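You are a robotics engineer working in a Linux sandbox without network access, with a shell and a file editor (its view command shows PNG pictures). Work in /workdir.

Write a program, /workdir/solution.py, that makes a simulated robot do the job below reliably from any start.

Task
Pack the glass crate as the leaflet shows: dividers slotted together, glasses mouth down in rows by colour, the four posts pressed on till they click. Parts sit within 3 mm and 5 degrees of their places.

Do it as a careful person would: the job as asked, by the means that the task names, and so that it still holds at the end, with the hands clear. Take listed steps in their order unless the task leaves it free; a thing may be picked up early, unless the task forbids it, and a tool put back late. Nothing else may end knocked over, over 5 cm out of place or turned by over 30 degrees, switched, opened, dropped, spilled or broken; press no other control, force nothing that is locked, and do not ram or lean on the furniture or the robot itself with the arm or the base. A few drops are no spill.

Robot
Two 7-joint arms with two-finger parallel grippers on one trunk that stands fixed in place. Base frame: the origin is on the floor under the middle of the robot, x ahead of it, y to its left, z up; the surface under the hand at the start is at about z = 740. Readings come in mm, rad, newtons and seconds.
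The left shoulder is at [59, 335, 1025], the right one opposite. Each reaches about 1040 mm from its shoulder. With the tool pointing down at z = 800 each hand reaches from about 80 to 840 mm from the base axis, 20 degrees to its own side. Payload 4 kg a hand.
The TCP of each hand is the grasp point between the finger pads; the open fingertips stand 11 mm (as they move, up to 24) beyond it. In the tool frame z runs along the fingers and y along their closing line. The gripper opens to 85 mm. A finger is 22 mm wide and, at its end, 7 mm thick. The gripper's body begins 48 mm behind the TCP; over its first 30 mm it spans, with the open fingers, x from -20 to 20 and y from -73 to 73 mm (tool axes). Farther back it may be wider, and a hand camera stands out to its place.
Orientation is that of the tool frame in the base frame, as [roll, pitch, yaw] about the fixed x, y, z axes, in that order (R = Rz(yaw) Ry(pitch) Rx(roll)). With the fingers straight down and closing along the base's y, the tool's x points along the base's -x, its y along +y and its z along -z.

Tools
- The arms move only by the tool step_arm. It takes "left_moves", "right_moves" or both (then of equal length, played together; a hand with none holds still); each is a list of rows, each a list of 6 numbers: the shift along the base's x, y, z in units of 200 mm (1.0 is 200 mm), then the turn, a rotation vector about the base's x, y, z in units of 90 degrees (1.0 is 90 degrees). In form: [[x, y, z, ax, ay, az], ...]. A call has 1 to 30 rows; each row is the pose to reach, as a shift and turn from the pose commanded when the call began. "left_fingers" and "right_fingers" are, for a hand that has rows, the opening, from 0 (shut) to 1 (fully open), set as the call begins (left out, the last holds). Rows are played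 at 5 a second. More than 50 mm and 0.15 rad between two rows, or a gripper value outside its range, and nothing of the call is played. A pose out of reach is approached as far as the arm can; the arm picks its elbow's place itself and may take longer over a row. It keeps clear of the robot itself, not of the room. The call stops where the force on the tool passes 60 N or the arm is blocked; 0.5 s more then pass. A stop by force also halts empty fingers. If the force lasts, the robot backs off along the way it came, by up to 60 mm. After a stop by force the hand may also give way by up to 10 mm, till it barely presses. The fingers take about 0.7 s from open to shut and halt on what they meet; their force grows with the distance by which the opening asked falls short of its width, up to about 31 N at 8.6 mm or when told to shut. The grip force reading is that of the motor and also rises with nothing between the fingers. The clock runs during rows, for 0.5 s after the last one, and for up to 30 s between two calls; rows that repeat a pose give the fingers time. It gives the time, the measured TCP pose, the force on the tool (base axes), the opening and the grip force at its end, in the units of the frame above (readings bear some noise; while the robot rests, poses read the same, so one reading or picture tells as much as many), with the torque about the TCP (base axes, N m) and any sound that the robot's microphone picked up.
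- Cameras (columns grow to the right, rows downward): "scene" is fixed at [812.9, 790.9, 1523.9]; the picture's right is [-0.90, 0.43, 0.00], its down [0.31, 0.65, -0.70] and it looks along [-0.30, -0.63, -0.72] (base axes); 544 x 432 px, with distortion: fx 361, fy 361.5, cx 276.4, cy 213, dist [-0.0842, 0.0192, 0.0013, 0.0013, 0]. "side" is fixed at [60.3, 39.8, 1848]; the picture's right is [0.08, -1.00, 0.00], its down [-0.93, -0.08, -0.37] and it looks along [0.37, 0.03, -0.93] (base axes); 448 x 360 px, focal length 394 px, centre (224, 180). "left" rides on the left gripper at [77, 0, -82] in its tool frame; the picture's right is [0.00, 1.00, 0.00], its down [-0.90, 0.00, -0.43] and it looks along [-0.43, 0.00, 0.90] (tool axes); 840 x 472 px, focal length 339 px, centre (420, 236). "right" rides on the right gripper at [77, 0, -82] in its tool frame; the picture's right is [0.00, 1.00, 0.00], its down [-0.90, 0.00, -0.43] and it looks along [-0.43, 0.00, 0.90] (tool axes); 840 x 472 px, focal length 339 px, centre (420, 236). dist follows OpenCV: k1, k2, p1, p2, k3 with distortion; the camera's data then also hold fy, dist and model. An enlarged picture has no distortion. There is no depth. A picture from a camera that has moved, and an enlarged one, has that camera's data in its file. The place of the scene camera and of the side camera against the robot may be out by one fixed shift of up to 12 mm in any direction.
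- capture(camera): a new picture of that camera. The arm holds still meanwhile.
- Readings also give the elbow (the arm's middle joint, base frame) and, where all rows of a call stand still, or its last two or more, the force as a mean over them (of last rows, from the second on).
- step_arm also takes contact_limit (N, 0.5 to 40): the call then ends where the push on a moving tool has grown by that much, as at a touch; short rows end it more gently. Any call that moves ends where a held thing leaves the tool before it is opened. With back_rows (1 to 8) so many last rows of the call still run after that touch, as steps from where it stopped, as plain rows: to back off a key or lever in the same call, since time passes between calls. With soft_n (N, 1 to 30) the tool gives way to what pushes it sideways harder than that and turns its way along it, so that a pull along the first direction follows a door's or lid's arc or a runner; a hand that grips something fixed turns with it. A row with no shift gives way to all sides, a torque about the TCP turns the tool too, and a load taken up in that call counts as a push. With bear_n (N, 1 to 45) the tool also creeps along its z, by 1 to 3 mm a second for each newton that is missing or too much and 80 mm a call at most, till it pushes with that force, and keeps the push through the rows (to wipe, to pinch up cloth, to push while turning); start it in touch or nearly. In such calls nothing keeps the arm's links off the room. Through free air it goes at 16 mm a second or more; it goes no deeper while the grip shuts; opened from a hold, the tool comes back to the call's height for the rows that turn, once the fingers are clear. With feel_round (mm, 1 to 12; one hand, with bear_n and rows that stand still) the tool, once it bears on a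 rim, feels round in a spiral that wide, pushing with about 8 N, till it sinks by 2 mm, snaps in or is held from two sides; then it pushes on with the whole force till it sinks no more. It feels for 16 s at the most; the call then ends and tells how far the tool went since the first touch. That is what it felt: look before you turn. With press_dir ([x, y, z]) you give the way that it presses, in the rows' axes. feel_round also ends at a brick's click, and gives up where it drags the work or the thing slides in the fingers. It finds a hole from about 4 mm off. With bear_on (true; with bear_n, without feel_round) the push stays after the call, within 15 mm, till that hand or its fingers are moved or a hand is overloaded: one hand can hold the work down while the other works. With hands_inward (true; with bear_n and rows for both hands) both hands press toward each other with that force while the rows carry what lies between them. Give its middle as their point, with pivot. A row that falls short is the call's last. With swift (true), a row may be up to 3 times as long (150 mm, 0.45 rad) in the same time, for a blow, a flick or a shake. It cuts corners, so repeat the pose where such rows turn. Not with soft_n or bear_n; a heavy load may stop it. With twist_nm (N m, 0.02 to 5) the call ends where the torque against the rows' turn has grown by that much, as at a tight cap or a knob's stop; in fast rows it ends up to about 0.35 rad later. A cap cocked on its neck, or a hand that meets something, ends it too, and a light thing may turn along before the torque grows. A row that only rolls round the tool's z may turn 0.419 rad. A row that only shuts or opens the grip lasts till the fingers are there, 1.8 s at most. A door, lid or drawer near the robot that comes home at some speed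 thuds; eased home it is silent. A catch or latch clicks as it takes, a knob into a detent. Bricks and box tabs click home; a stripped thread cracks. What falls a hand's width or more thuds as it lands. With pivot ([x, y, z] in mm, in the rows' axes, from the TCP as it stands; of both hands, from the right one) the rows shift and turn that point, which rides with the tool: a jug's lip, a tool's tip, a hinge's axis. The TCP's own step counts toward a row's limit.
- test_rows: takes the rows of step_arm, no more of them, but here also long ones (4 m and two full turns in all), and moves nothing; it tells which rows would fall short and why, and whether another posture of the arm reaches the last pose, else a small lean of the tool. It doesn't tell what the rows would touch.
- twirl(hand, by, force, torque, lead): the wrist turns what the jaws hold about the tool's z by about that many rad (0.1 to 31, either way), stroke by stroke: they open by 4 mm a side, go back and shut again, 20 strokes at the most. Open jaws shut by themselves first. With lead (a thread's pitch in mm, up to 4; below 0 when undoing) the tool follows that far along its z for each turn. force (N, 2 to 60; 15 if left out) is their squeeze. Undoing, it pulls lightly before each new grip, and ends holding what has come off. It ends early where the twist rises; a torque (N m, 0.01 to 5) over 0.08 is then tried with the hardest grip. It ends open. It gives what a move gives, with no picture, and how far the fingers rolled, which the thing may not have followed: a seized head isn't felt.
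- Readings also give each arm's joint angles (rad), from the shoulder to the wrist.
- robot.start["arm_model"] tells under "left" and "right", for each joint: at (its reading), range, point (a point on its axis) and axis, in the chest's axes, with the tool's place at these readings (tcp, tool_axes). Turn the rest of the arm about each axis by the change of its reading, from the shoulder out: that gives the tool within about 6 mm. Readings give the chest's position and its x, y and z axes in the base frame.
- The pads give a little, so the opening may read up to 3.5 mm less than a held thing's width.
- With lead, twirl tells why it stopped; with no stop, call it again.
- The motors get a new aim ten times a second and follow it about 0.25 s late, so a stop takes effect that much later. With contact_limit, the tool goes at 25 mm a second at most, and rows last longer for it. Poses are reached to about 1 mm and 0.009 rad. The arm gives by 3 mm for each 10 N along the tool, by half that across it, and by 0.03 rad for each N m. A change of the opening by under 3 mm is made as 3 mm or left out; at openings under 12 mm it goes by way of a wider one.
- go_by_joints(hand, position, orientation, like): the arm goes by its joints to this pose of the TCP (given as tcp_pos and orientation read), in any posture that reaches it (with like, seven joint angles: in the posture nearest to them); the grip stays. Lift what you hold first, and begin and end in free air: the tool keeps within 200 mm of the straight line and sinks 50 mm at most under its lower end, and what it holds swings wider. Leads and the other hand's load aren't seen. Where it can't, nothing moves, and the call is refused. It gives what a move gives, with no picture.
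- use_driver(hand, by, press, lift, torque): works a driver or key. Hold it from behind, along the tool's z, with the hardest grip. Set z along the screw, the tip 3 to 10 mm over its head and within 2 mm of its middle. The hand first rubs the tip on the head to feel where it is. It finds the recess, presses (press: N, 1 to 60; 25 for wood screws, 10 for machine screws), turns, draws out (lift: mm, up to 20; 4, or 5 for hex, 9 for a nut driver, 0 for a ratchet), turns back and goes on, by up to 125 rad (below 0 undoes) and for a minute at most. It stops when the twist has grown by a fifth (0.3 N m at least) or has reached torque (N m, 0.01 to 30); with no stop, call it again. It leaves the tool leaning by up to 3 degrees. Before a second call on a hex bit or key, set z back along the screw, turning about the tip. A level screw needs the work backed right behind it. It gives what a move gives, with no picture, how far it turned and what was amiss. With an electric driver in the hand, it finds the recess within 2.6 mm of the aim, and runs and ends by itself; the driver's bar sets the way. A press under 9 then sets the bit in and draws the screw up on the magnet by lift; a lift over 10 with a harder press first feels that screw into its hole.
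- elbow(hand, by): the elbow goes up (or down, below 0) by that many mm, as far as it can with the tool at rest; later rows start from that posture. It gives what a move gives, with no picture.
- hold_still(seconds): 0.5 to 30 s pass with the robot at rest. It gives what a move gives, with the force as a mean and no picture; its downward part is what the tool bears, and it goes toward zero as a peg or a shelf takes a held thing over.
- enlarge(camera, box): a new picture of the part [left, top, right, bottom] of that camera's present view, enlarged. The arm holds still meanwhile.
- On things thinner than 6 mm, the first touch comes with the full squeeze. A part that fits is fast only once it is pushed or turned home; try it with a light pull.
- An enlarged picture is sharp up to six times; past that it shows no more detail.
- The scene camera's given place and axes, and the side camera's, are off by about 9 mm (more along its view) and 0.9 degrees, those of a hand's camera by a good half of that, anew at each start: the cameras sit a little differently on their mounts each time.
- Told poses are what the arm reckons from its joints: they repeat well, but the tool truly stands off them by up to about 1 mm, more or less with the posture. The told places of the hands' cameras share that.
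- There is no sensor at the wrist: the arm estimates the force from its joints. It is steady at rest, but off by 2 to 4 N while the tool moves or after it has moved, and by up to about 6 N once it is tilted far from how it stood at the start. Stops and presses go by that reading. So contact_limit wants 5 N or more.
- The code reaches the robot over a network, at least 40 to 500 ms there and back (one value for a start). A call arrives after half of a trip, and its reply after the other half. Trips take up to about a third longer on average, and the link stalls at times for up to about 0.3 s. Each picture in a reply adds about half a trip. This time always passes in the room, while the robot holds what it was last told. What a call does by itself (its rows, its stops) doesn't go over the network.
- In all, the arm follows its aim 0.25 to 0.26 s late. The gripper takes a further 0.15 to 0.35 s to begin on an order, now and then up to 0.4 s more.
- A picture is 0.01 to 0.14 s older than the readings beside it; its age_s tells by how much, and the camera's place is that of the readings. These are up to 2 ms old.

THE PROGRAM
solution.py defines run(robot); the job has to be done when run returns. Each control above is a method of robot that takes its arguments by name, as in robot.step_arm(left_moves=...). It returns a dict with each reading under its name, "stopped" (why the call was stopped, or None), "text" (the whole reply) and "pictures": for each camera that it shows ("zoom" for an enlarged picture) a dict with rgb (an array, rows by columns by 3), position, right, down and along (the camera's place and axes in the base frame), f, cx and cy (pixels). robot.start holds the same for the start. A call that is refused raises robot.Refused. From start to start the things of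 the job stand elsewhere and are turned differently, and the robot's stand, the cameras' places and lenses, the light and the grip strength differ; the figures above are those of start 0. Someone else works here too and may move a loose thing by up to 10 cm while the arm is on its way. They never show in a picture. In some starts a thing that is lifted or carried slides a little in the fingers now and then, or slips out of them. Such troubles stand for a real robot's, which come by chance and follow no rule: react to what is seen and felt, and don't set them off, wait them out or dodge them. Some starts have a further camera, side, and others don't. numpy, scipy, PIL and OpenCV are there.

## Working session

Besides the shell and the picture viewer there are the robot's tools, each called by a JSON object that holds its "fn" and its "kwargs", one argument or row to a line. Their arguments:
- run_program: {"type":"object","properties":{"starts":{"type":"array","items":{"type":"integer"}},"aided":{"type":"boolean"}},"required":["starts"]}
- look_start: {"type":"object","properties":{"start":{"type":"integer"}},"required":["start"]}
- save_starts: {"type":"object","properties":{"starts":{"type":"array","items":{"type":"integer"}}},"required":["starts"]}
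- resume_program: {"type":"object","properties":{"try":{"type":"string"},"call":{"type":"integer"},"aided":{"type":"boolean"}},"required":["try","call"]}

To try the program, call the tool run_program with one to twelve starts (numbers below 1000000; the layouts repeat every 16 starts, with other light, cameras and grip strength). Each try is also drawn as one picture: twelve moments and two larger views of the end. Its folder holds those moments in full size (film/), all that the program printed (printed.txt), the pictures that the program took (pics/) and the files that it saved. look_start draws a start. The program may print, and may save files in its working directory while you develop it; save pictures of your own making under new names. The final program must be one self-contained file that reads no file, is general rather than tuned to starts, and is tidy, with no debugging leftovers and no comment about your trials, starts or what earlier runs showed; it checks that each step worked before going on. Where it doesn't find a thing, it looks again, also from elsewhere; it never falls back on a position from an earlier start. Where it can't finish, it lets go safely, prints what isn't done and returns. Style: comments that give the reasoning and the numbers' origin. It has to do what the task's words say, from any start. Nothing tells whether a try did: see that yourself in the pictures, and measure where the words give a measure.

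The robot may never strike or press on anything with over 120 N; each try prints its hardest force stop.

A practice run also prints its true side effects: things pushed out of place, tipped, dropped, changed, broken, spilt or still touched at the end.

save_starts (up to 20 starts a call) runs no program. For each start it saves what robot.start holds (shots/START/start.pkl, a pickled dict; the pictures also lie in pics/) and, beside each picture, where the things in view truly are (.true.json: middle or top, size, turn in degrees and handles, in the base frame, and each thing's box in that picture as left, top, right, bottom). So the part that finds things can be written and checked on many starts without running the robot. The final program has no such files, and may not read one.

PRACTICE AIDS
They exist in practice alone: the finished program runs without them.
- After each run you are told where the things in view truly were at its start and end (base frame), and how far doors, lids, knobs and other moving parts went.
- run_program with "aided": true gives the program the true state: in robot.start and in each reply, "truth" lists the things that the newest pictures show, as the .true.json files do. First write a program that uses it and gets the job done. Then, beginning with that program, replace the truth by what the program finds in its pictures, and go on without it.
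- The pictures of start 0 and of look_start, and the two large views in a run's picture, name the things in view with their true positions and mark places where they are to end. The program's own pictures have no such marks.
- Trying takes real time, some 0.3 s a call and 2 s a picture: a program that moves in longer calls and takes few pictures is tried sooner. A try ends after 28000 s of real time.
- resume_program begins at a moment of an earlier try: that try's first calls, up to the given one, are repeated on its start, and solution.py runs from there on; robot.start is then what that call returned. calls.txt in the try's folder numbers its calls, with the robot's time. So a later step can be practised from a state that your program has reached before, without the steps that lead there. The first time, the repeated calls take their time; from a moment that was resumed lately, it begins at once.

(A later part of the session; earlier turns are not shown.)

```bash
cd /workdir && ls dev && wc -l dev/p*.py && cat dev/p4_*.py
```

```text
base0.py
base1.py
build.sh
dbg.py
exp1.py
exp2.py
exp3.py
exp4.py
exp5.py
exp6.py
exp7.py
exp8.py
exp9.py
fing.py
geo1.py
geo2.py
handshape.py
lg.sh
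lib.py
mkfall.py
mock.py
mont.py
p1_base.py
p2_edges.py
p3_crate.py
p4_parts.py
p5_strays.py
p6_hand.py
p7_grasps.py
p8_scene.py
p9_job.py
room.py
show.py
slips.py
t_bundle.py
t_col.py
t_cr.py
t_elbow.py
t_ends.py
t_err.py
t_fall.py
t_find.py
t_fing.py
t_g.py
t_g2.py
t_lab.py
t_meas.py
t_meas2.py
t_mount.py
t_oor.py
t_p2.py
t_p3.py
t_plan.py
t_stray.py
t_tray.py
vis0.py
    85 dev/p1_base.py
   196 dev/p2_edges.py
   168 dev/p3_crate.py
   376 dev/p4_parts.py
   185 dev/p5_strays.py
   361 dev/p6_hand.py
   185 dev/p7_grasps.py
   285 dev/p8_scene.py
   509 dev/p9_job.py
  2350 total
# ---------------------------------------------------------------------------
# The parts: their shapes, and finding them
#
# A part's own z is up when it is packed, and its origin the middle of its foot.
# The measures were taken from close pictures.
# ---------------------------------------------------------------------------
TRAY = TABLE + 8.0          # the floor of both trays
RED = 33.0                  # hue: posts measure 45 and more, the pink tray and orange glasses up to 27
TABLE_HUE = np.array([13.0, 16.0])          # grey is near (0, 0)
HUES = {"green": (-22.0, 24.0), "orange": (20.0, 31.0), "blue": (-12.0, -17.0)}
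DIVIDER_LENGTH, DIVIDER_THICKNESS, DIVIDER_HEIGHT = 188.0, 4.0, 36.0
GLASS_MOUTH, GLASS_BASE, GLASS_RIM_AT, GLASS_HEIGHT = 27.0, 21.2, 64.5, 66.0    # radii, heights
POST_RADIUS, POST_BODY, PIN_RADIUS, POST_HEIGHT = 11.0, 33.0, 4.9, 41.0


def cone_outline(eye, low, high, count):
    """The outline of a cone about z between two (height, radius) rings, as seen from `eye`:
    its two sides, and each ring where a face that is seen meets one that isn't."""
    slope = (high[1] - low[1]) / (high[0] - low[0])
    facing = (low[1] + slope * (eye[2] - low[0])) / max(np.hypot(eye[0], eye[1]), 1e-6)
    half = np.degrees(np.arccos(np.clip(facing, -1, 1)))     # of the mantle that is seen
    parts = []
    for angle in bearing(eye) + np.array([-half, half]):
        out = heading(angle)
        side = line(low[1] * out + low[0] * UP, high[1] * out + high[0] * UP, count + 2, -out)[1:-1]
        side[:, 1] *= abs(facing) < 1
        parts.append(side)
    angles = np.linspace(0, 360, 2 * count, endpoint=False)
    on_seen_mantle = np.abs(wrapped(angles - bearing(eye))) < half
    for (height, radius), end_seen, inward in ((low, eye[2] < low[0], 1), (high, eye[2] > high[0], -1)):
        ring = arc(height * UP, radius, angles, 1.0)
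        ring[:, 2, 2] = inward
        ring[:, 1] *= (on_seen_mantle != end_seen)[:, None]
        parts.append(ring)
    return np.concatenate(parts)


def unsigned(edges):
    return edges * np.array([1.0, 1.0, 0.0])[:, None]


def glass_base_shape(eye):
    """The thick base shows as a strongly coloured disc, whatever lies behind it."""
    return arc(GLASS_RIM_AT * UP, GLASS_BASE, np.arange(0, 360, 7.5))


def glass_shape(eye):
    """The outline. From above the whole base shows, with its inner face; from below the whole mouth."""
    outline = unsigned(cone_outline(eye, (0.0, GLASS_MOUTH), (GLASS_RIM_AT, GLASS_BASE), 16)[:-32])
    base, inner = glass_base_shape(eye), arc(58.0 * UP, 18.25, np.arange(0, 360, 15))
    if eye[2] < GLASS_HEIGHT:
        base[base[:, 0, :2] @ eye[:2] < 0, 1] = inner[:, 1] = 0
    if eye[2] < 0:
        outline[-32:] = arc(0 * UP, GLASS_MOUTH, np.linspace(0, 360, 32, endpoint=False))
    return np.concatenate([base, inner, outline])


def post_shape(eye):
    """The body and the pin on top of it, whose last mm is bevelled."""
    body = cone_outline(eye, (0.0, POST_RADIUS), (POST_BODY, POST_RADIUS), 12)
    pin = cone_outline(eye, (POST_BODY, PIN_RADIUS), (POST_HEIGHT - 1.0, PIN_RADIUS), 6)
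    for edges, radius, low, high in ((pin, POST_RADIUS, 0.0, POST_BODY), (body, PIN_RADIUS, POST_BODY, POST_HEIGHT)):
        # Where one lies before or behind the other there is red on both sides.
        ray = edges[:, None, 0] + unit(eye - edges[:, None, 0]) * np.arange(-44.0, 45.0)[:, None]
        inside = (np.hypot(ray[..., 0], ray[..., 1]) < radius) & (ray[..., 2] > low) & (ray[..., 2] < high)
        edges[inside.any(axis=1), 1] = 0
    return np.concatenate([body, pin])


def post_top_shape(eye):
    """From above, the top's whole rim shows too, and tells how far off the post is."""
    return np.concatenate([post_shape(eye), arc(POST_BODY * UP, POST_RADIUS, bearing(eye) + np.arange(-100, 101, 8)),
                           arc(POST_HEIGHT * UP, PIN_RADIUS - 1.0, np.arange(0, 360, 30))])


def divider_shape(eye):
    """The outline, and the edge between face and long side where that side is well in view."""
    x, y, z = DIVIDER_LENGTH / 2, DIVIDER_THICKNESS / 2, DIVIDER_HEIGHT
    near = np.copysign(y, eye[1])
    upper, lower = (z, 0.0) if eye[2] > z / 2 else (0.0, z)
    over = abs(eye[2] - z / 2) - z / 2              # above 0 a long side is seen
    face = np.concatenate([line((4 - x, near, lower), (x - 4, near, lower), 20)]
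                          + [line((end, rim, 4), (end, rim, z - 4), 6)
                             for end in (-x, x) for rim in [-near if eye[0] / end > 1 else near]])
    face[:, 1] *= abs(eye[1]) > 0.08 * np.linalg.norm(eye)
    side = np.concatenate([line((2 - x, near, upper), (x - 2, near, upper), 40)]
                          + [line((end, -1, upper), (end, 1, upper), 6) for end in (-x, x)])
    side[:, 1] *= over > 0.7 * abs(eye[1])
    rim = -near if over > 0 else near
    return np.concatenate([line((2 - x, rim, upper), (x - 2, rim, upper), 40), side, face])


def slot_shape(eye):
    """The sides of the two slots, which reach halfway down from a white divider's top."""
    near = np.copysign(DIVIDER_THICKNESS / 2, eye[1])
    return np.concatenate([line((x + side, near, 20), (x + side, near, 32), 5)
                           for x in (-GUIDE_AT, GUIDE_AT) for side in (-2.3, 2.3)])


class Part:
    """A divider, glass or post: what it is, and its origin and axes in some frame."""

    def __init__(self, kind, colour, origin, axes):
        self.kind, self.colour = kind, colour
        self.origin, self.axes = np.array(origin, float), axes
        self.share = 0.0

    def at(self, point):
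        return self.origin + np.asarray(point, float) @ self.axes.T

    def moved(self, origin, axes=None):
        return Part(self.kind, self.colour, origin, self.axes if axes is None else axes)

    @property
    def name(self):
        return f"{self.colour} {self.kind}"

    @property
    def middle(self):
        return self.at(UP * {"divider": DIVIDER_HEIGHT, "glass": GLASS_HEIGHT, "post": POST_BODY}[self.kind] / 2)

    @property
    def lean(self):
        return angle_between(self.axes[:, 2], UP)

    def edges(self, view, shape=None):
        shape = shape or {"divider": divider_shape, "glass": glass_shape, "post": post_shape}[self.kind]
        return placed(shape((view.eye - self.origin) @ self.axes), self.axes, self.origin)

    def skin(self):
        """Points of its surface, some 6 mm apart, to keep a hand clear of."""
        if self.kind == "divider":
            return self.at(box_corners(np.linspace(-94, 94, 32), (-2, 2), np.linspace(0, DIVIDER_HEIGHT, 5)))
        if self.kind == "glass":
            rings = [(h, np.interp(h, (0, GLASS_RIM_AT), (GLASS_MOUTH, GLASS_BASE))) for h in (0, 22, 44, 55, 66)] + [(66, 11)]
        else:
            rings = [(h, POST_RADIUS) for h in (0, 8, 16, 24, 32)] + [(0, 5), (41, PIN_RADIUS)]
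        return self.at(np.concatenate([arc(h * UP, r, np.arange(0, 360, 20))[:, 0] for h, r in rings]))

    def within(self, origin, axes):
        """The same part, told in the frame that has this origin and these axes."""
        return self.moved((self.origin - origin) @ axes, axes.T @ self.axes)

    def out_of(self, origin, axes):
        return self.moved(origin + axes @ self.origin, axes @ self.axes)

    def sought(self, view, shifts, turns, frame=np.eye(3), shape=None, channel="lab"):
        """The best of these shifts and turns, for a start too far off for `fitted`."""
        best = (-1.0, self)
        for turn in turns:
            turned = self.nudged(np.r_[0, 0, 0, turn], frame)
            edges = turned.edges(view, shape)
            scores = view.score_shifts(unsigned(edges) if channel == "lab" else edges, channel, shifts @ frame.T)
            if scores.max() > best[0]:
                best = (scores.max(), turned.moved(turned.origin + frame @ shifts[scores.argmax()]))
        return best[1]

    def nudged(self, numbers, frame):
        """Shifted, and turned about its middle, by six numbers in the axes of `frame`."""
        turn = turned_by(frame @ numbers[3:])
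        return self.moved(self.middle + frame @ numbers[:3] + turn @ (self.origin - self.middle), turn @ self.axes)

    def fitted(self, views, spread, frame=np.eye(3), shape=None, reaches=(4, 3, 2, 2)):
        """The part moved onto the pictures' edges; its `share` tells how well it lies on them."""
        numbers, share = fit_edges(views, lambda x, view: unsigned(self.nudged(x, frame).edges(view, shape)),
                                   np.zeros(6), spread, reaches=reaches)
        part = self.nudged(numbers, frame)
        part.share = share
        return part


def lying_axes(angle):
    """Of a post on its side, with its pin toward this angle."""
    return turn_z(angle) @ turn_y(90.0)


def peaks(score, floor, spacing):
    """The indices of the local highs of a map that are above `floor`, best first."""
    highs = cv2.dilate(score, cv2.getStructuringElement(cv2.MORPH_ELLIPSE, (2 * spacing + 1,) * 2))
    found = np.argwhere((score >= highs) & (score > floor))
    return [tuple(i) for i in found[np.argsort(-score[tuple(found.T)])]]


def median_at(views, points, channel):
    """The median colour at these points over the pictures that show them."""
    seen = np.concatenate([pick(view.channel(channel), uv)[:, 0][view.sees(uv)]
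                           for view in views for uv in [view.project(points)]])
    return np.median(seen, axis=0) if len(seen) else np.zeros(seen.shape[1])


def glass_colour(views, glass):
    """By the picture with the strongest hue, as glare whitens the base."""
    points = glass.at(arc(GLASS_HEIGHT * UP, 13.0, np.arange(0, 360, 30))[:, 0])
    hue = max((median_at([view], points, "hue") for view in views), key=np.linalg.norm)
    name = min(HUES, key=lambda n: np.linalg.norm(hue - HUES[n]))
    return name if np.linalg.norm(hue - HUES[name]) < 0.7 * np.linalg.norm(HUES[name]) else None


def on_best_floor(views, glass):
    """The glass fitted on the table and on a tray, whichever is better. A lower one looks
    the same farther along the line of sight."""
    top = glass.at([GLASS_RIM_AT * UP])
    ray = sum((view.sees(view.project(top)) + 0.01) * unit(top[0] - view.eye) for view in views)
    return max((glass.moved(glass.origin + ray * (foot - glass.origin[2]) / ray[2])
                .fitted(views, (3, 3, 0.1, 0.01, 0.01, 0.01), reaches=(5, 3, 2, 2)) for foot in (TABLE, TRAY)),
               key=lambda fit: fit.share)


def find_glasses(views, centre, span, feet=(TABLE, TRAY)):
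    """Upturned glasses by the ring of their base, which is a circle in a level plan."""
    step, angles = 1.5, np.radians(np.arange(0, 360, 15))
    ring = np.stack([np.cos(angles), np.sin(angles)], axis=1)
    candidates = []
    for foot in feet:
        points = plan_points(centre, 0.0, span + 25, step, foot + GLASS_RIM_AT)
        total, count = 0.0, 0.0
        for view in views:
            uv = view.project(points)
            plan, seen = cv2.GaussianBlur(pick(view.channel("lab"), uv), (0, 0), 0.7), view.sees(uv)
            dx, dy = np.gradient(plan, axis=(0, 1))
            for c, s in ring[:len(ring) // 2].astype(np.float32):
                # An edge along the ring counts for it, one across it against.
                rise = np.linalg.norm(c * dx + s * dy, axis=-1) - np.linalg.norm(c * dy - s * dx, axis=-1)
                rise = np.where(seen, rise / (np.abs(rise) + 1.5), 0)
                for way in (1, -1):
                    shift = tuple(np.round(-way * GLASS_BASE / step * np.array([c, s])).astype(int))
                    total = total + np.roll(rise, shift, (0, 1))
                    count = count + np.roll(seen, shift, (0, 1))
        inner = (slice(16, -16),) * 2
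        score = (total / np.maximum(count + 0.15 * len(ring), len(ring)))[inner].astype(np.float32)
        candidates += [(score[i], points[inner][i] - GLASS_RIM_AT * UP) for i in peaks(score, 0.45, 8)[:30]]
    glasses = []
    for score, origin in sorted(candidates, key=lambda c: -c[0]):
        if all(apart(origin, other.origin) > 44 for other in glasses):
            glass = Part("glass", None, origin, np.eye(3))
            glass = glass.fitted(views, (3, 3, 2, 0.01, 0.01, 0.01), shape=glass_base_shape, reaches=(3, 2))
            glass.colour = glass_colour(views, glass)
            if glass.colour and glass.share > 0.6:
                glass = on_best_floor(views, glass)
                glass.score = score  #D
                # A mouth, seen from one side only, can pass for a base; it has no outline.
                if glass.share > 0.36:
                    glasses.append(glass)
    return glasses


class Tray:
    """The pink tray that the dividers stand on, as the rectangle round what is pink."""

    def __init__(self, views, centre, span):
        points = plan_points(centre, 0.0, span, 2.0, TRAY + 2)
        pink = share_of_views(views, points, lambda hue: (hue[..., 0] > hue[..., 1] + 7) & (hue[..., 0] < RED))
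        pink = (pink > 0.5).astype(np.uint8)
        for step, size in ((cv2.MORPH_OPEN, 3), (cv2.MORPH_CLOSE, 9), (cv2.MORPH_OPEN, 15)):
            pink = cv2.morphologyEx(pink, step, np.ones((size, size)))
        patches, labels, sizes, _ = cv2.connectedComponentsWithStats(pink)
        if patches < 2:
            raise Setback("the dividers' tray wasn't found")
        patch = points[labels == 1 + sizes[1:, cv2.CC_STAT_AREA].argmax()]
        middle, size, yaw = cv2.minAreaRect(patch[:, :2].astype(np.float32))
        self.origin, self.axes = np.r_[middle, TRAY], turn_z(wrapped(yaw, 90))
        self.half = np.array(size if abs(wrapped(yaw, 180)) < 45 else size[::-1]) / 2

    def floor_at(self, place):
        inside = np.abs((place - self.origin) @ self.axes)[:2] < self.half
        return TRAY if inside.all() else TABLE

    def skin(self):
        """Its rim, 6 mm over its floor, and the leaflet's stand, which leans away behind it."""
        x, y = self.half - 1.5
        rim = [box_corners((-x, x), np.arange(-y, y, 5), [6]), box_corners(np.arange(-x, x, 5), (-y, y), [6])]
        leaflet = [box_corners([x + 0.3 * z], np.arange(-y - 100, y + 100, 20), [z]) for z in range(20, 260, 20)]
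        return self.origin + np.concatenate(rim + leaflet) @ self.axes.T


def share_of_views(views, points, test, least=1):
    """For each point, the share of the pictures that show it, counted as no fewer than `least`,
    whose hue there passes the test."""
    passed, count = 0.0, 0.0
    for view in views:
        uv = view.project(points)
        passed, count = passed + view.sees(uv) * test(pick(view.channel("hue"), uv)), count + view.sees(uv)
    return (passed / np.maximum(count, least)).astype(np.float32)


def divider_colour(views, divider):
    """White is over 1.2 times as light as the picture's median, and black under 0.9 times even
    in glare; the middle one of the pictures counts."""
    face = divider.at(box_corners(np.arange(-60, 61, 8), [0], (12, 20, 28)))
    lightness = [median_at([view], face, "lab")[0] / np.median(view.channel("lab")[view.clear > 0, 0])
                 for view in views if view.sees(view.project(face)).mean() > 0.3]
    divider.light = lightness  #D
    return "black" if np.median(lightness or [0]) < 1.0 else "white"


def find_dividers(views, centre, span, yaws, floor_at):
    """Upright dividers. From any side a divider is a band that is less red than the tray or
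    table before its foot and beyond its top; a shadow is as red as they are."""
    step, candidates = 1.5, []
    for yaw, foot in itertools.product(yaws, (TABLE, TRAY)):
        across = heading(yaw + 90)
        points = plan_points(centre, yaw, span + 95, (4 * step, step), foot)
        total, count = 0.0, 0.0
        for view in views:
            toward = np.sign((view.eye - points) @ across)[..., None] * across
            uvs = [view.project(points + offset) for offset in
                   (14 * UP, 33 * UP, DIVIDER_HEIGHT * UP - 5.5 * toward, 5.5 * toward)]
            low, high, beyond, before = (pick(view.channel("lab"), uv)[..., 1] for uv in uvs)
            seen = view.sees(uvs[2]) & view.sees(uvs[3])
            contrast = np.minimum(before - low, beyond - high) / np.maximum(np.maximum(before, beyond), 10)
            total, count = total + seen * np.clip(contrast, -0.1, 0.5), count + seen
        score = cv2.blur((total / np.maximum(count, 1.5)).astype(np.float32), (1, int(DIVIDER_LENGTH / step / 4)),
                         borderType=cv2.BORDER_CONSTANT)
        candidates += [(score[i], points[i], yaw) for i in peaks(score, 0.25, 6)[:8] if floor_at(points[i]) == foot]
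    dividers = []
    for score, origin, yaw in sorted(candidates, key=lambda c: -c[0]):
        if all(abs((origin - other.origin) @ other.axes[:, 1]) > 20 or apart(origin, other.origin) > 190 for other in dividers):
            divider = Part("divider", None, origin, turn_z(yaw))
            divider = divider.fitted(views, (4, 1.5, 0.5, 0.01, 0.01, 1.5), divider.axes)
            divider.colour = divider_colour(views, divider)
            divider.score = score  #D
            dividers.append(divider)
    return [divider for divider in dividers if divider.share > 0.45]


def post_gap(a, b):
    """The distance between the axes of two posts' bodies; at 22 mm they touch side to side."""
    along = np.linspace(POST_RADIUS - 2, POST_BODY - POST_RADIUS + 2, 5)[:, None] * UP
    return np.linalg.norm(a.at(along)[:, None] - b.at(along), axis=-1).min()


def post_scores(views, post, shifts=np.zeros((1, 3))):
    """Edges of hue tell a post from shadows and rims; edges of any kind hold where glare pales it."""
    return np.mean([view.score_shifts(edges, channel, shifts) for view in views for outline in [post.edges(view)]
                    for edges, channel in ((outline, "hue"), (unsigned(outline), "lab"))], axis=0)


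def settled_post(views, post):
    """The post fitted on its floor, with the pin at the end where it fits better."""
    if post.lean < 45:
        return post.fitted(views, (2, 2, 0.5, 0.01, 0.01, 0.01), reaches=(3, 2))
    ends = []
    for way in (post, post.nudged(np.array([0, 0, 0, 0, 0, 180.0]), np.eye(3))):
        shifts = grid((1, 1), (1, 1), (8, 1)) @ way.axes.T * [1, 1, 0]
        way = way.moved(way.origin + shifts[post_scores(views, way, shifts).argmax()])
        ends.append(way.fitted(views, (2, 2, 0.5, 0.5, 0.5, 8), reaches=(3, 2, 2)))
    return max(ends, key=lambda end: end.share + post_scores(views, end)[0])


def find_posts(views, centre, span, floor_at):
    """Posts, lying or standing. Only places near something red can hold one."""
    points = plan_points(centre, 0.0, span, 2.0, TRAY + POST_RADIUS - 2)
    red = cv2.blur(share_of_views(views, points, lambda hue: hue[..., 0] > RED), (7, 7)) > 0.28
    patches, labels = cv2.connectedComponents(cv2.dilate(red.astype(np.uint8), np.ones((5, 5))))
    candidates = []
    for patch in range(1, patches):
        places = points[labels == patch]
        places[:, 2] = [floor_at(place) for place in places]
        middle = places.mean(axis=0)
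        poses = [Part("post", "red", middle, np.eye(3))]
        poses += [Part("post", "red", middle + POST_RADIUS * UP - POST_BODY / 2 * heading(a), lying_axes(a))
                  for a in np.arange(0, 360, 12)]
        for pose in poses:
            scores = post_scores(views, pose, places - middle)
            for i in np.argsort(-scores)[:len(places) // 40]:
                candidates.append((scores[i], pose.moved(pose.origin + places[i] - middle)))
    tried = []
    for score, post in sorted(candidates, key=lambda c: -c[0]):
        if score > 0.35 and all(post_gap(post, other) > 18 for other in tried):
            post = settled_post(views, post)
            post.score = post_scores(views, post)[0]  #D
            tried.append(post)
    # Posts score 0.6 and more, red print on the leaflet up to 0.45.
    return [post for post in tried if post_scores(views, post)[0] > 0.52]
```

```bash
cd /workdir && cat dev/p6_*.py
```

```text
# ---------------------------------------------------------------------------
# Moving a hand
# ---------------------------------------------------------------------------
UPPER_ARM, FOREARM = 421.0, 314.0
TRAVEL_HEIGHT = 900.0       # a held glass hangs 64 mm lower and still clears the others
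DIVIDER_TRAVEL_HEIGHT = 866.0       # it hangs 45 mm lower and meets nothing over 800 high
LONGEST_CALL = 22           # rows; they turn by under half a turn, which a rotation vector can hold
SHARES = np.linspace(0, 1, 41)      # of a way, at which it is checked
PARKED = {"left": np.array([460.0, 420.0, 950.0]), "right": np.array([480.0, -350.0, 950.0])}


class Dropped(Setback):
    """What the hand held has left it, at `place`."""

    def __init__(self, part, place):
        super().__init__(f"the {part.name} slipped out of the fingers")
        self.place = place


class OutOfReach(Setback):
    """The arm couldn't get where it was sent."""


def stand_of(axes):
    """A tool's stand as a yaw about its own axis and a lean (a rotation vector) from straight down."""
    along = axes[:, 2]
    lean = unit(np.cross(along, UP)) * angle_between(along, -UP)
    return bearing(-turned_by(-lean) @ axes[:, 0]), lean


def raised_elbow(wrist):
    """The elbow at its highest for this place of the wrist, both from the shoulder."""
    distance, out = np.linalg.norm(wrist), unit(wrist)
    foot = min((distance ** 2 + UPPER_ARM ** 2 - FOREARM ** 2) / (2 * distance), UPPER_ARM)
    return foot * out + np.sqrt(UPPER_ARM ** 2 - foot ** 2) * unit(UP - out[2] * out)


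def gentle_shares(rows):
    """How far along a move of this many full rows each row is, with short ones at both ends."""
    pace = np.r_[0.4, np.ones(int(np.ceil(rows)) - 1), 0.7, 0.3] if rows > 1 else np.array([0.6, 0.4])
    return np.cumsum(pace) / pace.sum()


def hand_boxes(opening):
    """The half of the hand at +y, as boxes (lowest and highest corner) in the tool frame."""
    half, tip = opening / 2, fingertip(opening)
    return np.array([((-11, half, tip - 38), (11, half + 7, tip)),               # pad
                     ((-9, half + 7, tip - 45), (9, half + 14, tip - 10)),       # its back
                     ((-16, half, tip - 60), (16, half + 24, tip - 34)),         # knuckle
                     ((-20, 0, -78), (20, half + 36, tip - 48)),                 # links
                     ((-40, 0, -150), (40, 45, -78)),                            # body
                     ((-57, 0, -125), (-30, 25, -85)),                           # cable box
                     ((55, 0, -170), (103, 48, -82)),                            # camera
                     ((-48, 0, -330), (60, 48, -150))])                          # wrist


def hand_skin(tcp, axes, opening, count=2):
    """For each of the hand's boxes and each side, count x count x count points that span it."""
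    boxes, shares = hand_boxes(opening), box_corners(*[np.linspace(0, 1, count)] * 3)
    points = boxes[:, :1] + shares * (boxes[:, 1:] - boxes[:, :1])
    return np.stack([points, points * [1, -1, 1]], axis=1) @ axes.T + tcp


def hand_clearance(tcp, axes, opening, points, most=15.0):
    """The distance, up to `most`, from the hand to the nearest of these points."""
    boxes = hand_boxes(opening)
    local = (points - tcp) @ axes
    local[:, 1] = np.abs(local[:, 1])
    local = local[np.all((local > boxes.min(axis=(0, 1)) - most) & (local < boxes.max(axis=(0, 1)) + most), axis=1)]
    outside = np.maximum(boxes[:, None, 0] - local, local - boxes[:, None, 1])
    distances = np.linalg.norm(np.maximum(outside, 0), axis=-1) + np.minimum(outside.max(axis=-1), 0)
    return distances.min(initial=most)


class Hand:
    """One arm with its gripper and camera."""

    def __init__(self, robot, side):
        self.robot, self.side = robot, side
        self.mount = np.zeros(6)
        self.held = None            # the part in the fingers, in the tool's frame
        self.grasp = None           # how it was taken
        self.wall = -1e4            # the y of a wall beside this arm
        self.clicks = 0
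        self.read(robot.start)

    def read(self, reply):
        self.reply = reply
        self.tcp = np.array(reply[self.side + "_tcp_pos"], float)
        self.axes = Rotation.from_euler("xyz", reply[self.side + "_orientation"]).as_matrix()
        self.opening = reply[self.side + "_width"]
        self.force = np.array(reply[self.side + "_force"], float)  #D
        self.joints, self.elbow = reply[self.side + "_joint angles"], reply[self.side + "_elbow"]
        self.yaw, self.lean = stand_of(self.axes)
        self.clicks += any(line.startswith("heard") and ("snap" in line or "click" in line)
                           for line in reply["text"].splitlines())
        if self.held and (self.opening < self.grasp.width / 2 or "held thing left" in (reply.get("stopped") or "")):
            part, self.held = self.held, None
            raise Dropped(part, self.tcp)
        return reply

    @property
    def carried(self):
        """The held part in the base frame."""
        return self.held.out_of(self.tcp, self.axes)

    @property
    def travel_height(self):
        return DIVIDER_TRAVEL_HEIGHT if self.held and self.held.kind == "divider" else TRAVEL_HEIGHT

    @property
    def inward(self):
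        """The level direction from the TCP to the shoulder."""
        return heading(bearing(SHOULDER[self.side] - self.tcp))

    def middle_yaw(self, place):
        """Amid the wrist's one turn of travel the camera looks back at the shoulder."""
        return bearing(np.asarray(place) - SHOULDER[self.side]) + 180.0

    def wrist(self, place, axes):
        """From the shoulder to the wrist joint."""
        return np.asarray(place) - WRIST_BACK * axes[:, 2] - SHOULDER[self.side]

    def bend_and_roll(self, place, axes):
        """The last two joints with the elbow up, from how the forearm lies in the tool's frame."""
        reach = self.wrist(place, axes)
        forearm = (reach - raised_elbow(reach)) @ axes
        return angle_between(forearm, UP), bearing(forearm)

    def strain(self, place, axes):
        """How awkward a pose is: near 0 well inside the arm's range, 1 or more at its limits."""
        reach = self.wrist(place, axes)
        distance = np.linalg.norm(reach)
        if not 250 < distance < UPPER_ARM + FOREARM:
            return 9.0
        bend, roll = np.abs(self.bend_and_roll(place, axes))
        wrist, camera = SHOULDER[self.side] + reach, place + axes @ CAMERA_PLACE
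        # The elbow folds to 243 mm. The wrist rolls by 175 degrees and bends by 117; nearly straight
        # it may flip. It keeps some 60 mm from the base's axis and the wall, and 160 from the other shoulder.
        return max((distance - 660) / 55, (340 - distance) / 65, (bend - 95) / 17, (35 - bend) / 35,
                   (roll - 130) / 40, np.sqrt(roll / 1800),
                   (190 - apart(wrist, (0, 0))) / 80, (self.wall + 130 - min(wrist[1], camera[1])) / 50,
                   (290 - apart(wrist, SHOULDER[self.side] * [1, -1, 1])) / 80)

    @property
    def wound_up(self):
        """Whether the shoulder or the wrist has gone over into its mirror posture. That reaches
        the same poses, but meets the stops of the rolling joints."""
        return max(np.abs(self.joints[0:5:2])) > 1.5 or self.joints[5] < 0.3

    def go_by_joints(self, place):
        """To this place, pointing down, with the elbow up and the rolling joints amid their
        travel. Tells whether the robot found a way."""
        try:
            self.read(self.robot.go_by_joints(hand=self.side, position=place.tolist(), orientation=[np.pi, 0.0, 0.0],
                                              like=[0.0, 0.1, 0.0, 1.5, 0.0, 1.5, 0.0]))
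        except self.robot.Refused:
            return False
        return True

    def turn_wrist(self, angles):
        """Takes the wrist's three joints straight to these angles, by just under the 0.15 rad of a row."""
        now = np.array(self.joints[4:])
        line = np.linspace(now, angles, int(np.abs(angles - now).sum() / 0.14) + 2)
        stands = Rotation.from_euler("ZYZ", line * [1, -1, 1]).as_matrix()
        self.play_freely([(self.tcp + WRIST_BACK * (axes - self.axes)[:, 2], axes)
                          for axes in self.axes @ stands[0].T @ stands[1:]])

    def unwind(self):
        """Brings the arm into its usual posture, high over its parking place."""
        home = np.r_[PARKED[self.side][:2], 1090.0]
        with contextlib.suppress(OutOfReach):
            self.rise(home[2])
        if self.go_by_joints(home):
            return
        with contextlib.suppress(OutOfReach):
            self.go(home * [1, 0.7, 1], tool_axes(180))         # room for the hand to swing
        if self.joints[5] < 0:
            # By joints the robot won't take a loaded wrist through its straight posture. Rows do,
            # if they cross it sideways, where the elbow can't swing out to avoid it.
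            self.turn_wrist([np.copysign(1.5, self.joints[4]), -0.4, 0.0])
            self.turn_wrist([self.joints[4], 0.5, self.joints[6]])
            print('   wrist turned over', self.joints)  #D
        if not self.go_by_joints(home):
            self.go(home, tool_axes(180))

    def park(self):
        if self.wound_up:
            self.unwind()
        self.rise()
        if apart(self.tcp, PARKED[self.side]) > 60 or np.linalg.norm(self.lean) > 10:
            self.go(PARKED[self.side], tool_axes(180))

    def play(self, poses, opening=None, **options):
        """One call of step_arm. The rows are counted from the pose as read, while the robot
        counts from the pose last commanded: that takes out what the last move left over."""
        rows = [[*((place - self.tcp) / 200).tolist(),
                 *(Rotation.from_matrix(axes @ self.axes.T).as_rotvec(degrees=True) / 90).tolist()]
                for place, axes in poses]
        options[self.side + "_moves"] = rows
        if opening is not None:
            options[self.side + "_fingers"] = float(np.clip(opening / FULLY_OPEN, 0, 1))
        try:
            return self.read(self.robot.step_arm(**options))
        except self.robot.Refused as refusal:
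            raise Setback(f"a move of the {self.side} arm was refused ({refusal})") from None

    def play_freely(self, poses, opening=None):
        for first in range(0, len(poses), LONGEST_CALL):
            reply = self.play(poses[first:first + LONGEST_CALL], opening)
            if reply["stopped"] or "out of reach" in reply["text"]:
                raise OutOfReach(f"the {self.side} arm didn't get there ({reply['stopped'] or 'out of reach'})")

    def route(self, place, axes, righted=False):
        """The pose as a function of the share of the way from here to there. The TCP goes straight,
        but bends outward where the wrist would pass closer to the shoulder than the elbow folds.
        A righted tool loses its lean halfway."""
        yaw, lean = stand_of(axes)
        turn = wrapped(yaw - self.yaw)
        nearest = min(300.0, *(np.hypot(*self.wrist(*end)[:2]) for end in ((self.tcp, self.axes), (place, axes))))

        def pose(share):
            leaning = (self.lean + share * (lean - self.lean)) * (1 - righted * np.sin(np.pi * share))
            turned = turned_by(leaning) @ tool_axes(self.yaw + share * turn)
            point = self.tcp + share * (place - self.tcp)
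            out = self.wrist(point, turned) * [1, 1, 0]
            return point + unit(out) * max(0.0, nearest - np.linalg.norm(out)), turned

        if np.linalg.norm(place - self.tcp) > 100 or abs(turn) + np.linalg.norm(lean - self.lean) > 30:
            # The hand turns the long way round where the short one would take the wrist past its stop.
            rolls = np.array([self.bend_and_roll(*pose(share))[1] for share in SHARES])
            turn -= 360 * np.round((rolls[0] + wrapped(np.diff(rolls)).sum()) / 360)
        return pose

    def path(self, place, axes):
        """Poses from here to there that start and end gently. A wrist that comes within 25 degrees
        of straight may flip, so on a long way the tool is righted where that helps."""
        routes = pose, righted = self.route(place, axes), self.route(place, axes, righted=True)
        bend, righted_bend = (min(self.bend_and_roll(*route(share))[0] for share in SHARES) for route in routes)
        if apart(place, self.tcp) > 100 and bend < 25 and righted_bend > max(18, bend):
            pose = righted
        points, stands = map(np.array, zip(*map(pose, SHARES)))
        # A row may go 50 mm and turn by 8.6 degrees; a load is carried more gently.
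        ways = np.linalg.norm(np.diff(points, axis=0), axis=1) / (30.0 if self.held else 45.0)
        turns = np.degrees(Rotation.from_matrix(stands[1:] @ stands[:-1].transpose(0, 2, 1)).magnitude()) / 7.5
        rows = np.r_[0, np.cumsum(np.maximum(ways, turns) + 1e-6)]
        return [pose(share) for share in np.interp(gentle_shares(rows[-1]) * rows[-1], rows, SHARES)]

    def go(self, place, axes, opening=None, rest=0):
        """A move through free air. The elbow, 65 mm in radius, swings out by up to 14 mm a row
        as the hand turns, so near the wall the move goes in stretches with the elbow raised between."""
        poses = self.path(np.array(place, float), axes)
        poses += poses[-1:] * rest
        while poses:
            upright = SHOULDER[self.side] + raised_elbow(self.wrist(self.tcp, self.axes))
            if self.elbow[1] < min(self.wall + 170, upright[1] - 25):
                print('   elbow', np.round(self.elbow), upright.round(), self.wall)  #D
                with contextlib.suppress(self.robot.Refused):
                    self.read(self.robot.elbow(hand=self.side, by=float(upright[2] - self.elbow[2] + 20)))
                print('      ->', np.round(self.elbow))  #D
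            rows = int(np.clip((self.elbow[1] - self.wall - 85) / 14, 4, LONGEST_CALL))
            self.play_freely(poses[:rows], opening)
            del poses[:rows]

    def pose_at(self, place, axes):
        """Like `go`, and then takes out what is left: moves end up to 1 mm and 0.5 degrees off."""
        self.go(place, axes, rest=2)
        if np.linalg.norm(self.tcp - place) > 0.5:
            self.go(place, axes, rest=1)

    def shift(self, way, step):
        self.play_freely([(self.tcp + share * way, self.axes) for share in gentle_shares(np.linalg.norm(way) / step)])

    def rise(self, height=None):
        way = (height or self.travel_height) - self.tcp[2]
        if way > 1:
            self.shift(way * UP, 30.0 if self.held else 45.0)

    def back_off(self):
        """Goes up, slowly at first. Where the robot's own body or the arm's length bars that way,
        it gives up half of its lean or draws in a little, whichever strains it less."""
        try:
            if self.tcp[2] < self.travel_height - 40:
                self.shift(30 * UP, 10.0)
            self.rise()
        except OutOfReach:
            poses = [(self.tcp + 30 * UP, turned_by(self.lean / 2) @ tool_axes(self.yaw)),
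                     (self.tcp + 30 * (UP + self.inward), self.axes)]
            self.go(*min(poses, key=lambda pose: self.strain(*pose)))
            self.rise()

    def travel(self, place, axes, opening=None):
        """Up, across and down to `place`."""
        self.rise()
        self.go([place[0], place[1], max(place[2], self.travel_height)], axes, opening)
        self.go(place, axes, rest=2)

    def feel(self, way, limit=8.0, step=2.5):
        """Goes by `way` and tells whether a touch stopped it. The arm follows 0.25 s late and
        gives 0.3 mm a newton, so each mm of `step` adds up to 4 N to a touch."""
        places = np.linspace(self.tcp, self.tcp + way, int(np.linalg.norm(way) / step) + 2)[1:]
        for part in np.array_split(places, (len(places) + 29) // 30):
            if self.play([(place, self.axes) for place in part], contact_limit=limit)["stopped"]:
                return True
        return False

    def press(self, push):
        """Presses straight down. The arm gives 0.3 mm a newton, and as it gives its joints carry
        the hand outward by a quarter of that, which the way is slanted to make up for."""
        self.feel((0.3 * push + 7) * (0.25 * self.inward - UP), push, 1.0)

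    def feel_round(self, width, push):
        """Searches in a spiral for the way down, and pushes on when it has found it."""
        self.play([(self.tcp, self.axes)] * 2, bear_n=push, feel_round=width, press_dir=[0.0, 0.0, -1.0])

    def grip(self, opening):
        self.play([(self.tcp, self.axes)] * 2, opening)

    def close_on(self, grasp):
        """Shuts the fingers, and checks by their opening that the part is between them."""
        self.grip(0)
        print('   gripped', self.opening, self.tcp - grasp.tcp, self.force)  #D
        if abs(self.opening - grasp.width) > min(4.0, grasp.width / 2):
            self.grip(grasp.width + grasp.play)
            raise Setback(f"the fingers didn't close on the {grasp.part.name}")
        self.grasp, self.held = grasp, grasp.part.within(self.tcp, self.axes)
        self.held.origin[1] += grasp.held.middle[1] - self.held.middle[1]      # the fingers centre it

    def let_go(self, wider, away=45.0 * UP):
        """Opens the fingers and leaves the part, which it returns as it was left."""
        part, self.held = self.carried, None
        self.grip(max(self.opening, self.grasp.width) + wider)
        self.shift(away, 15.0)
        return part

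    def look(self):
        picture = self.robot.capture(camera=self.side)["pictures"][self.side]
        return View(picture, self.tcp, self.axes, self.opening, self.mount).veil_fingers()

    def look_from(self, eye, axes):
        """Brings the camera to `eye` and takes a picture once the arm is at rest."""
        self.rise()
        self.go(eye - axes @ CAMERA_PLACE, axes, None if self.held else FULLY_OPEN, rest=2)
        view = self.look()
        if self.held:
            view.veil(self.carried.skin())
        return view

    def look_at(self, place, height, yaw, back, obstacles=np.zeros((0, 3))):
        """A picture of a place on the table from about `height` over it and `back` before it,
        from the pose near this one that suits the arm best."""
        over, options = np.r_[place[:2], TABLE + height], []
        for turn, tilt, higher, nearer in itertools.product(range(-30, 31, 10), (0, -10, 10, -20, 20), (0, 70), range(0, 181, 60)):
            eye = over + higher * UP - back * heading(yaw) + nearer * heading(self.middle_yaw(over))
            axes = tool_axes(yaw + turn, tilt)
            tcp = eye - axes @ CAMERA_PLACE
            options.append((4 * self.strain(tcp, axes) ** 2 + abs(turn) / 60 + abs(tilt) / 30 + higher / 50 + nearer / 25
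                            + 15 - hand_clearance(tcp, axes, FULLY_OPEN, obstacles), (eye, axes)))
        return self.look_from(*cheapest(options))
```

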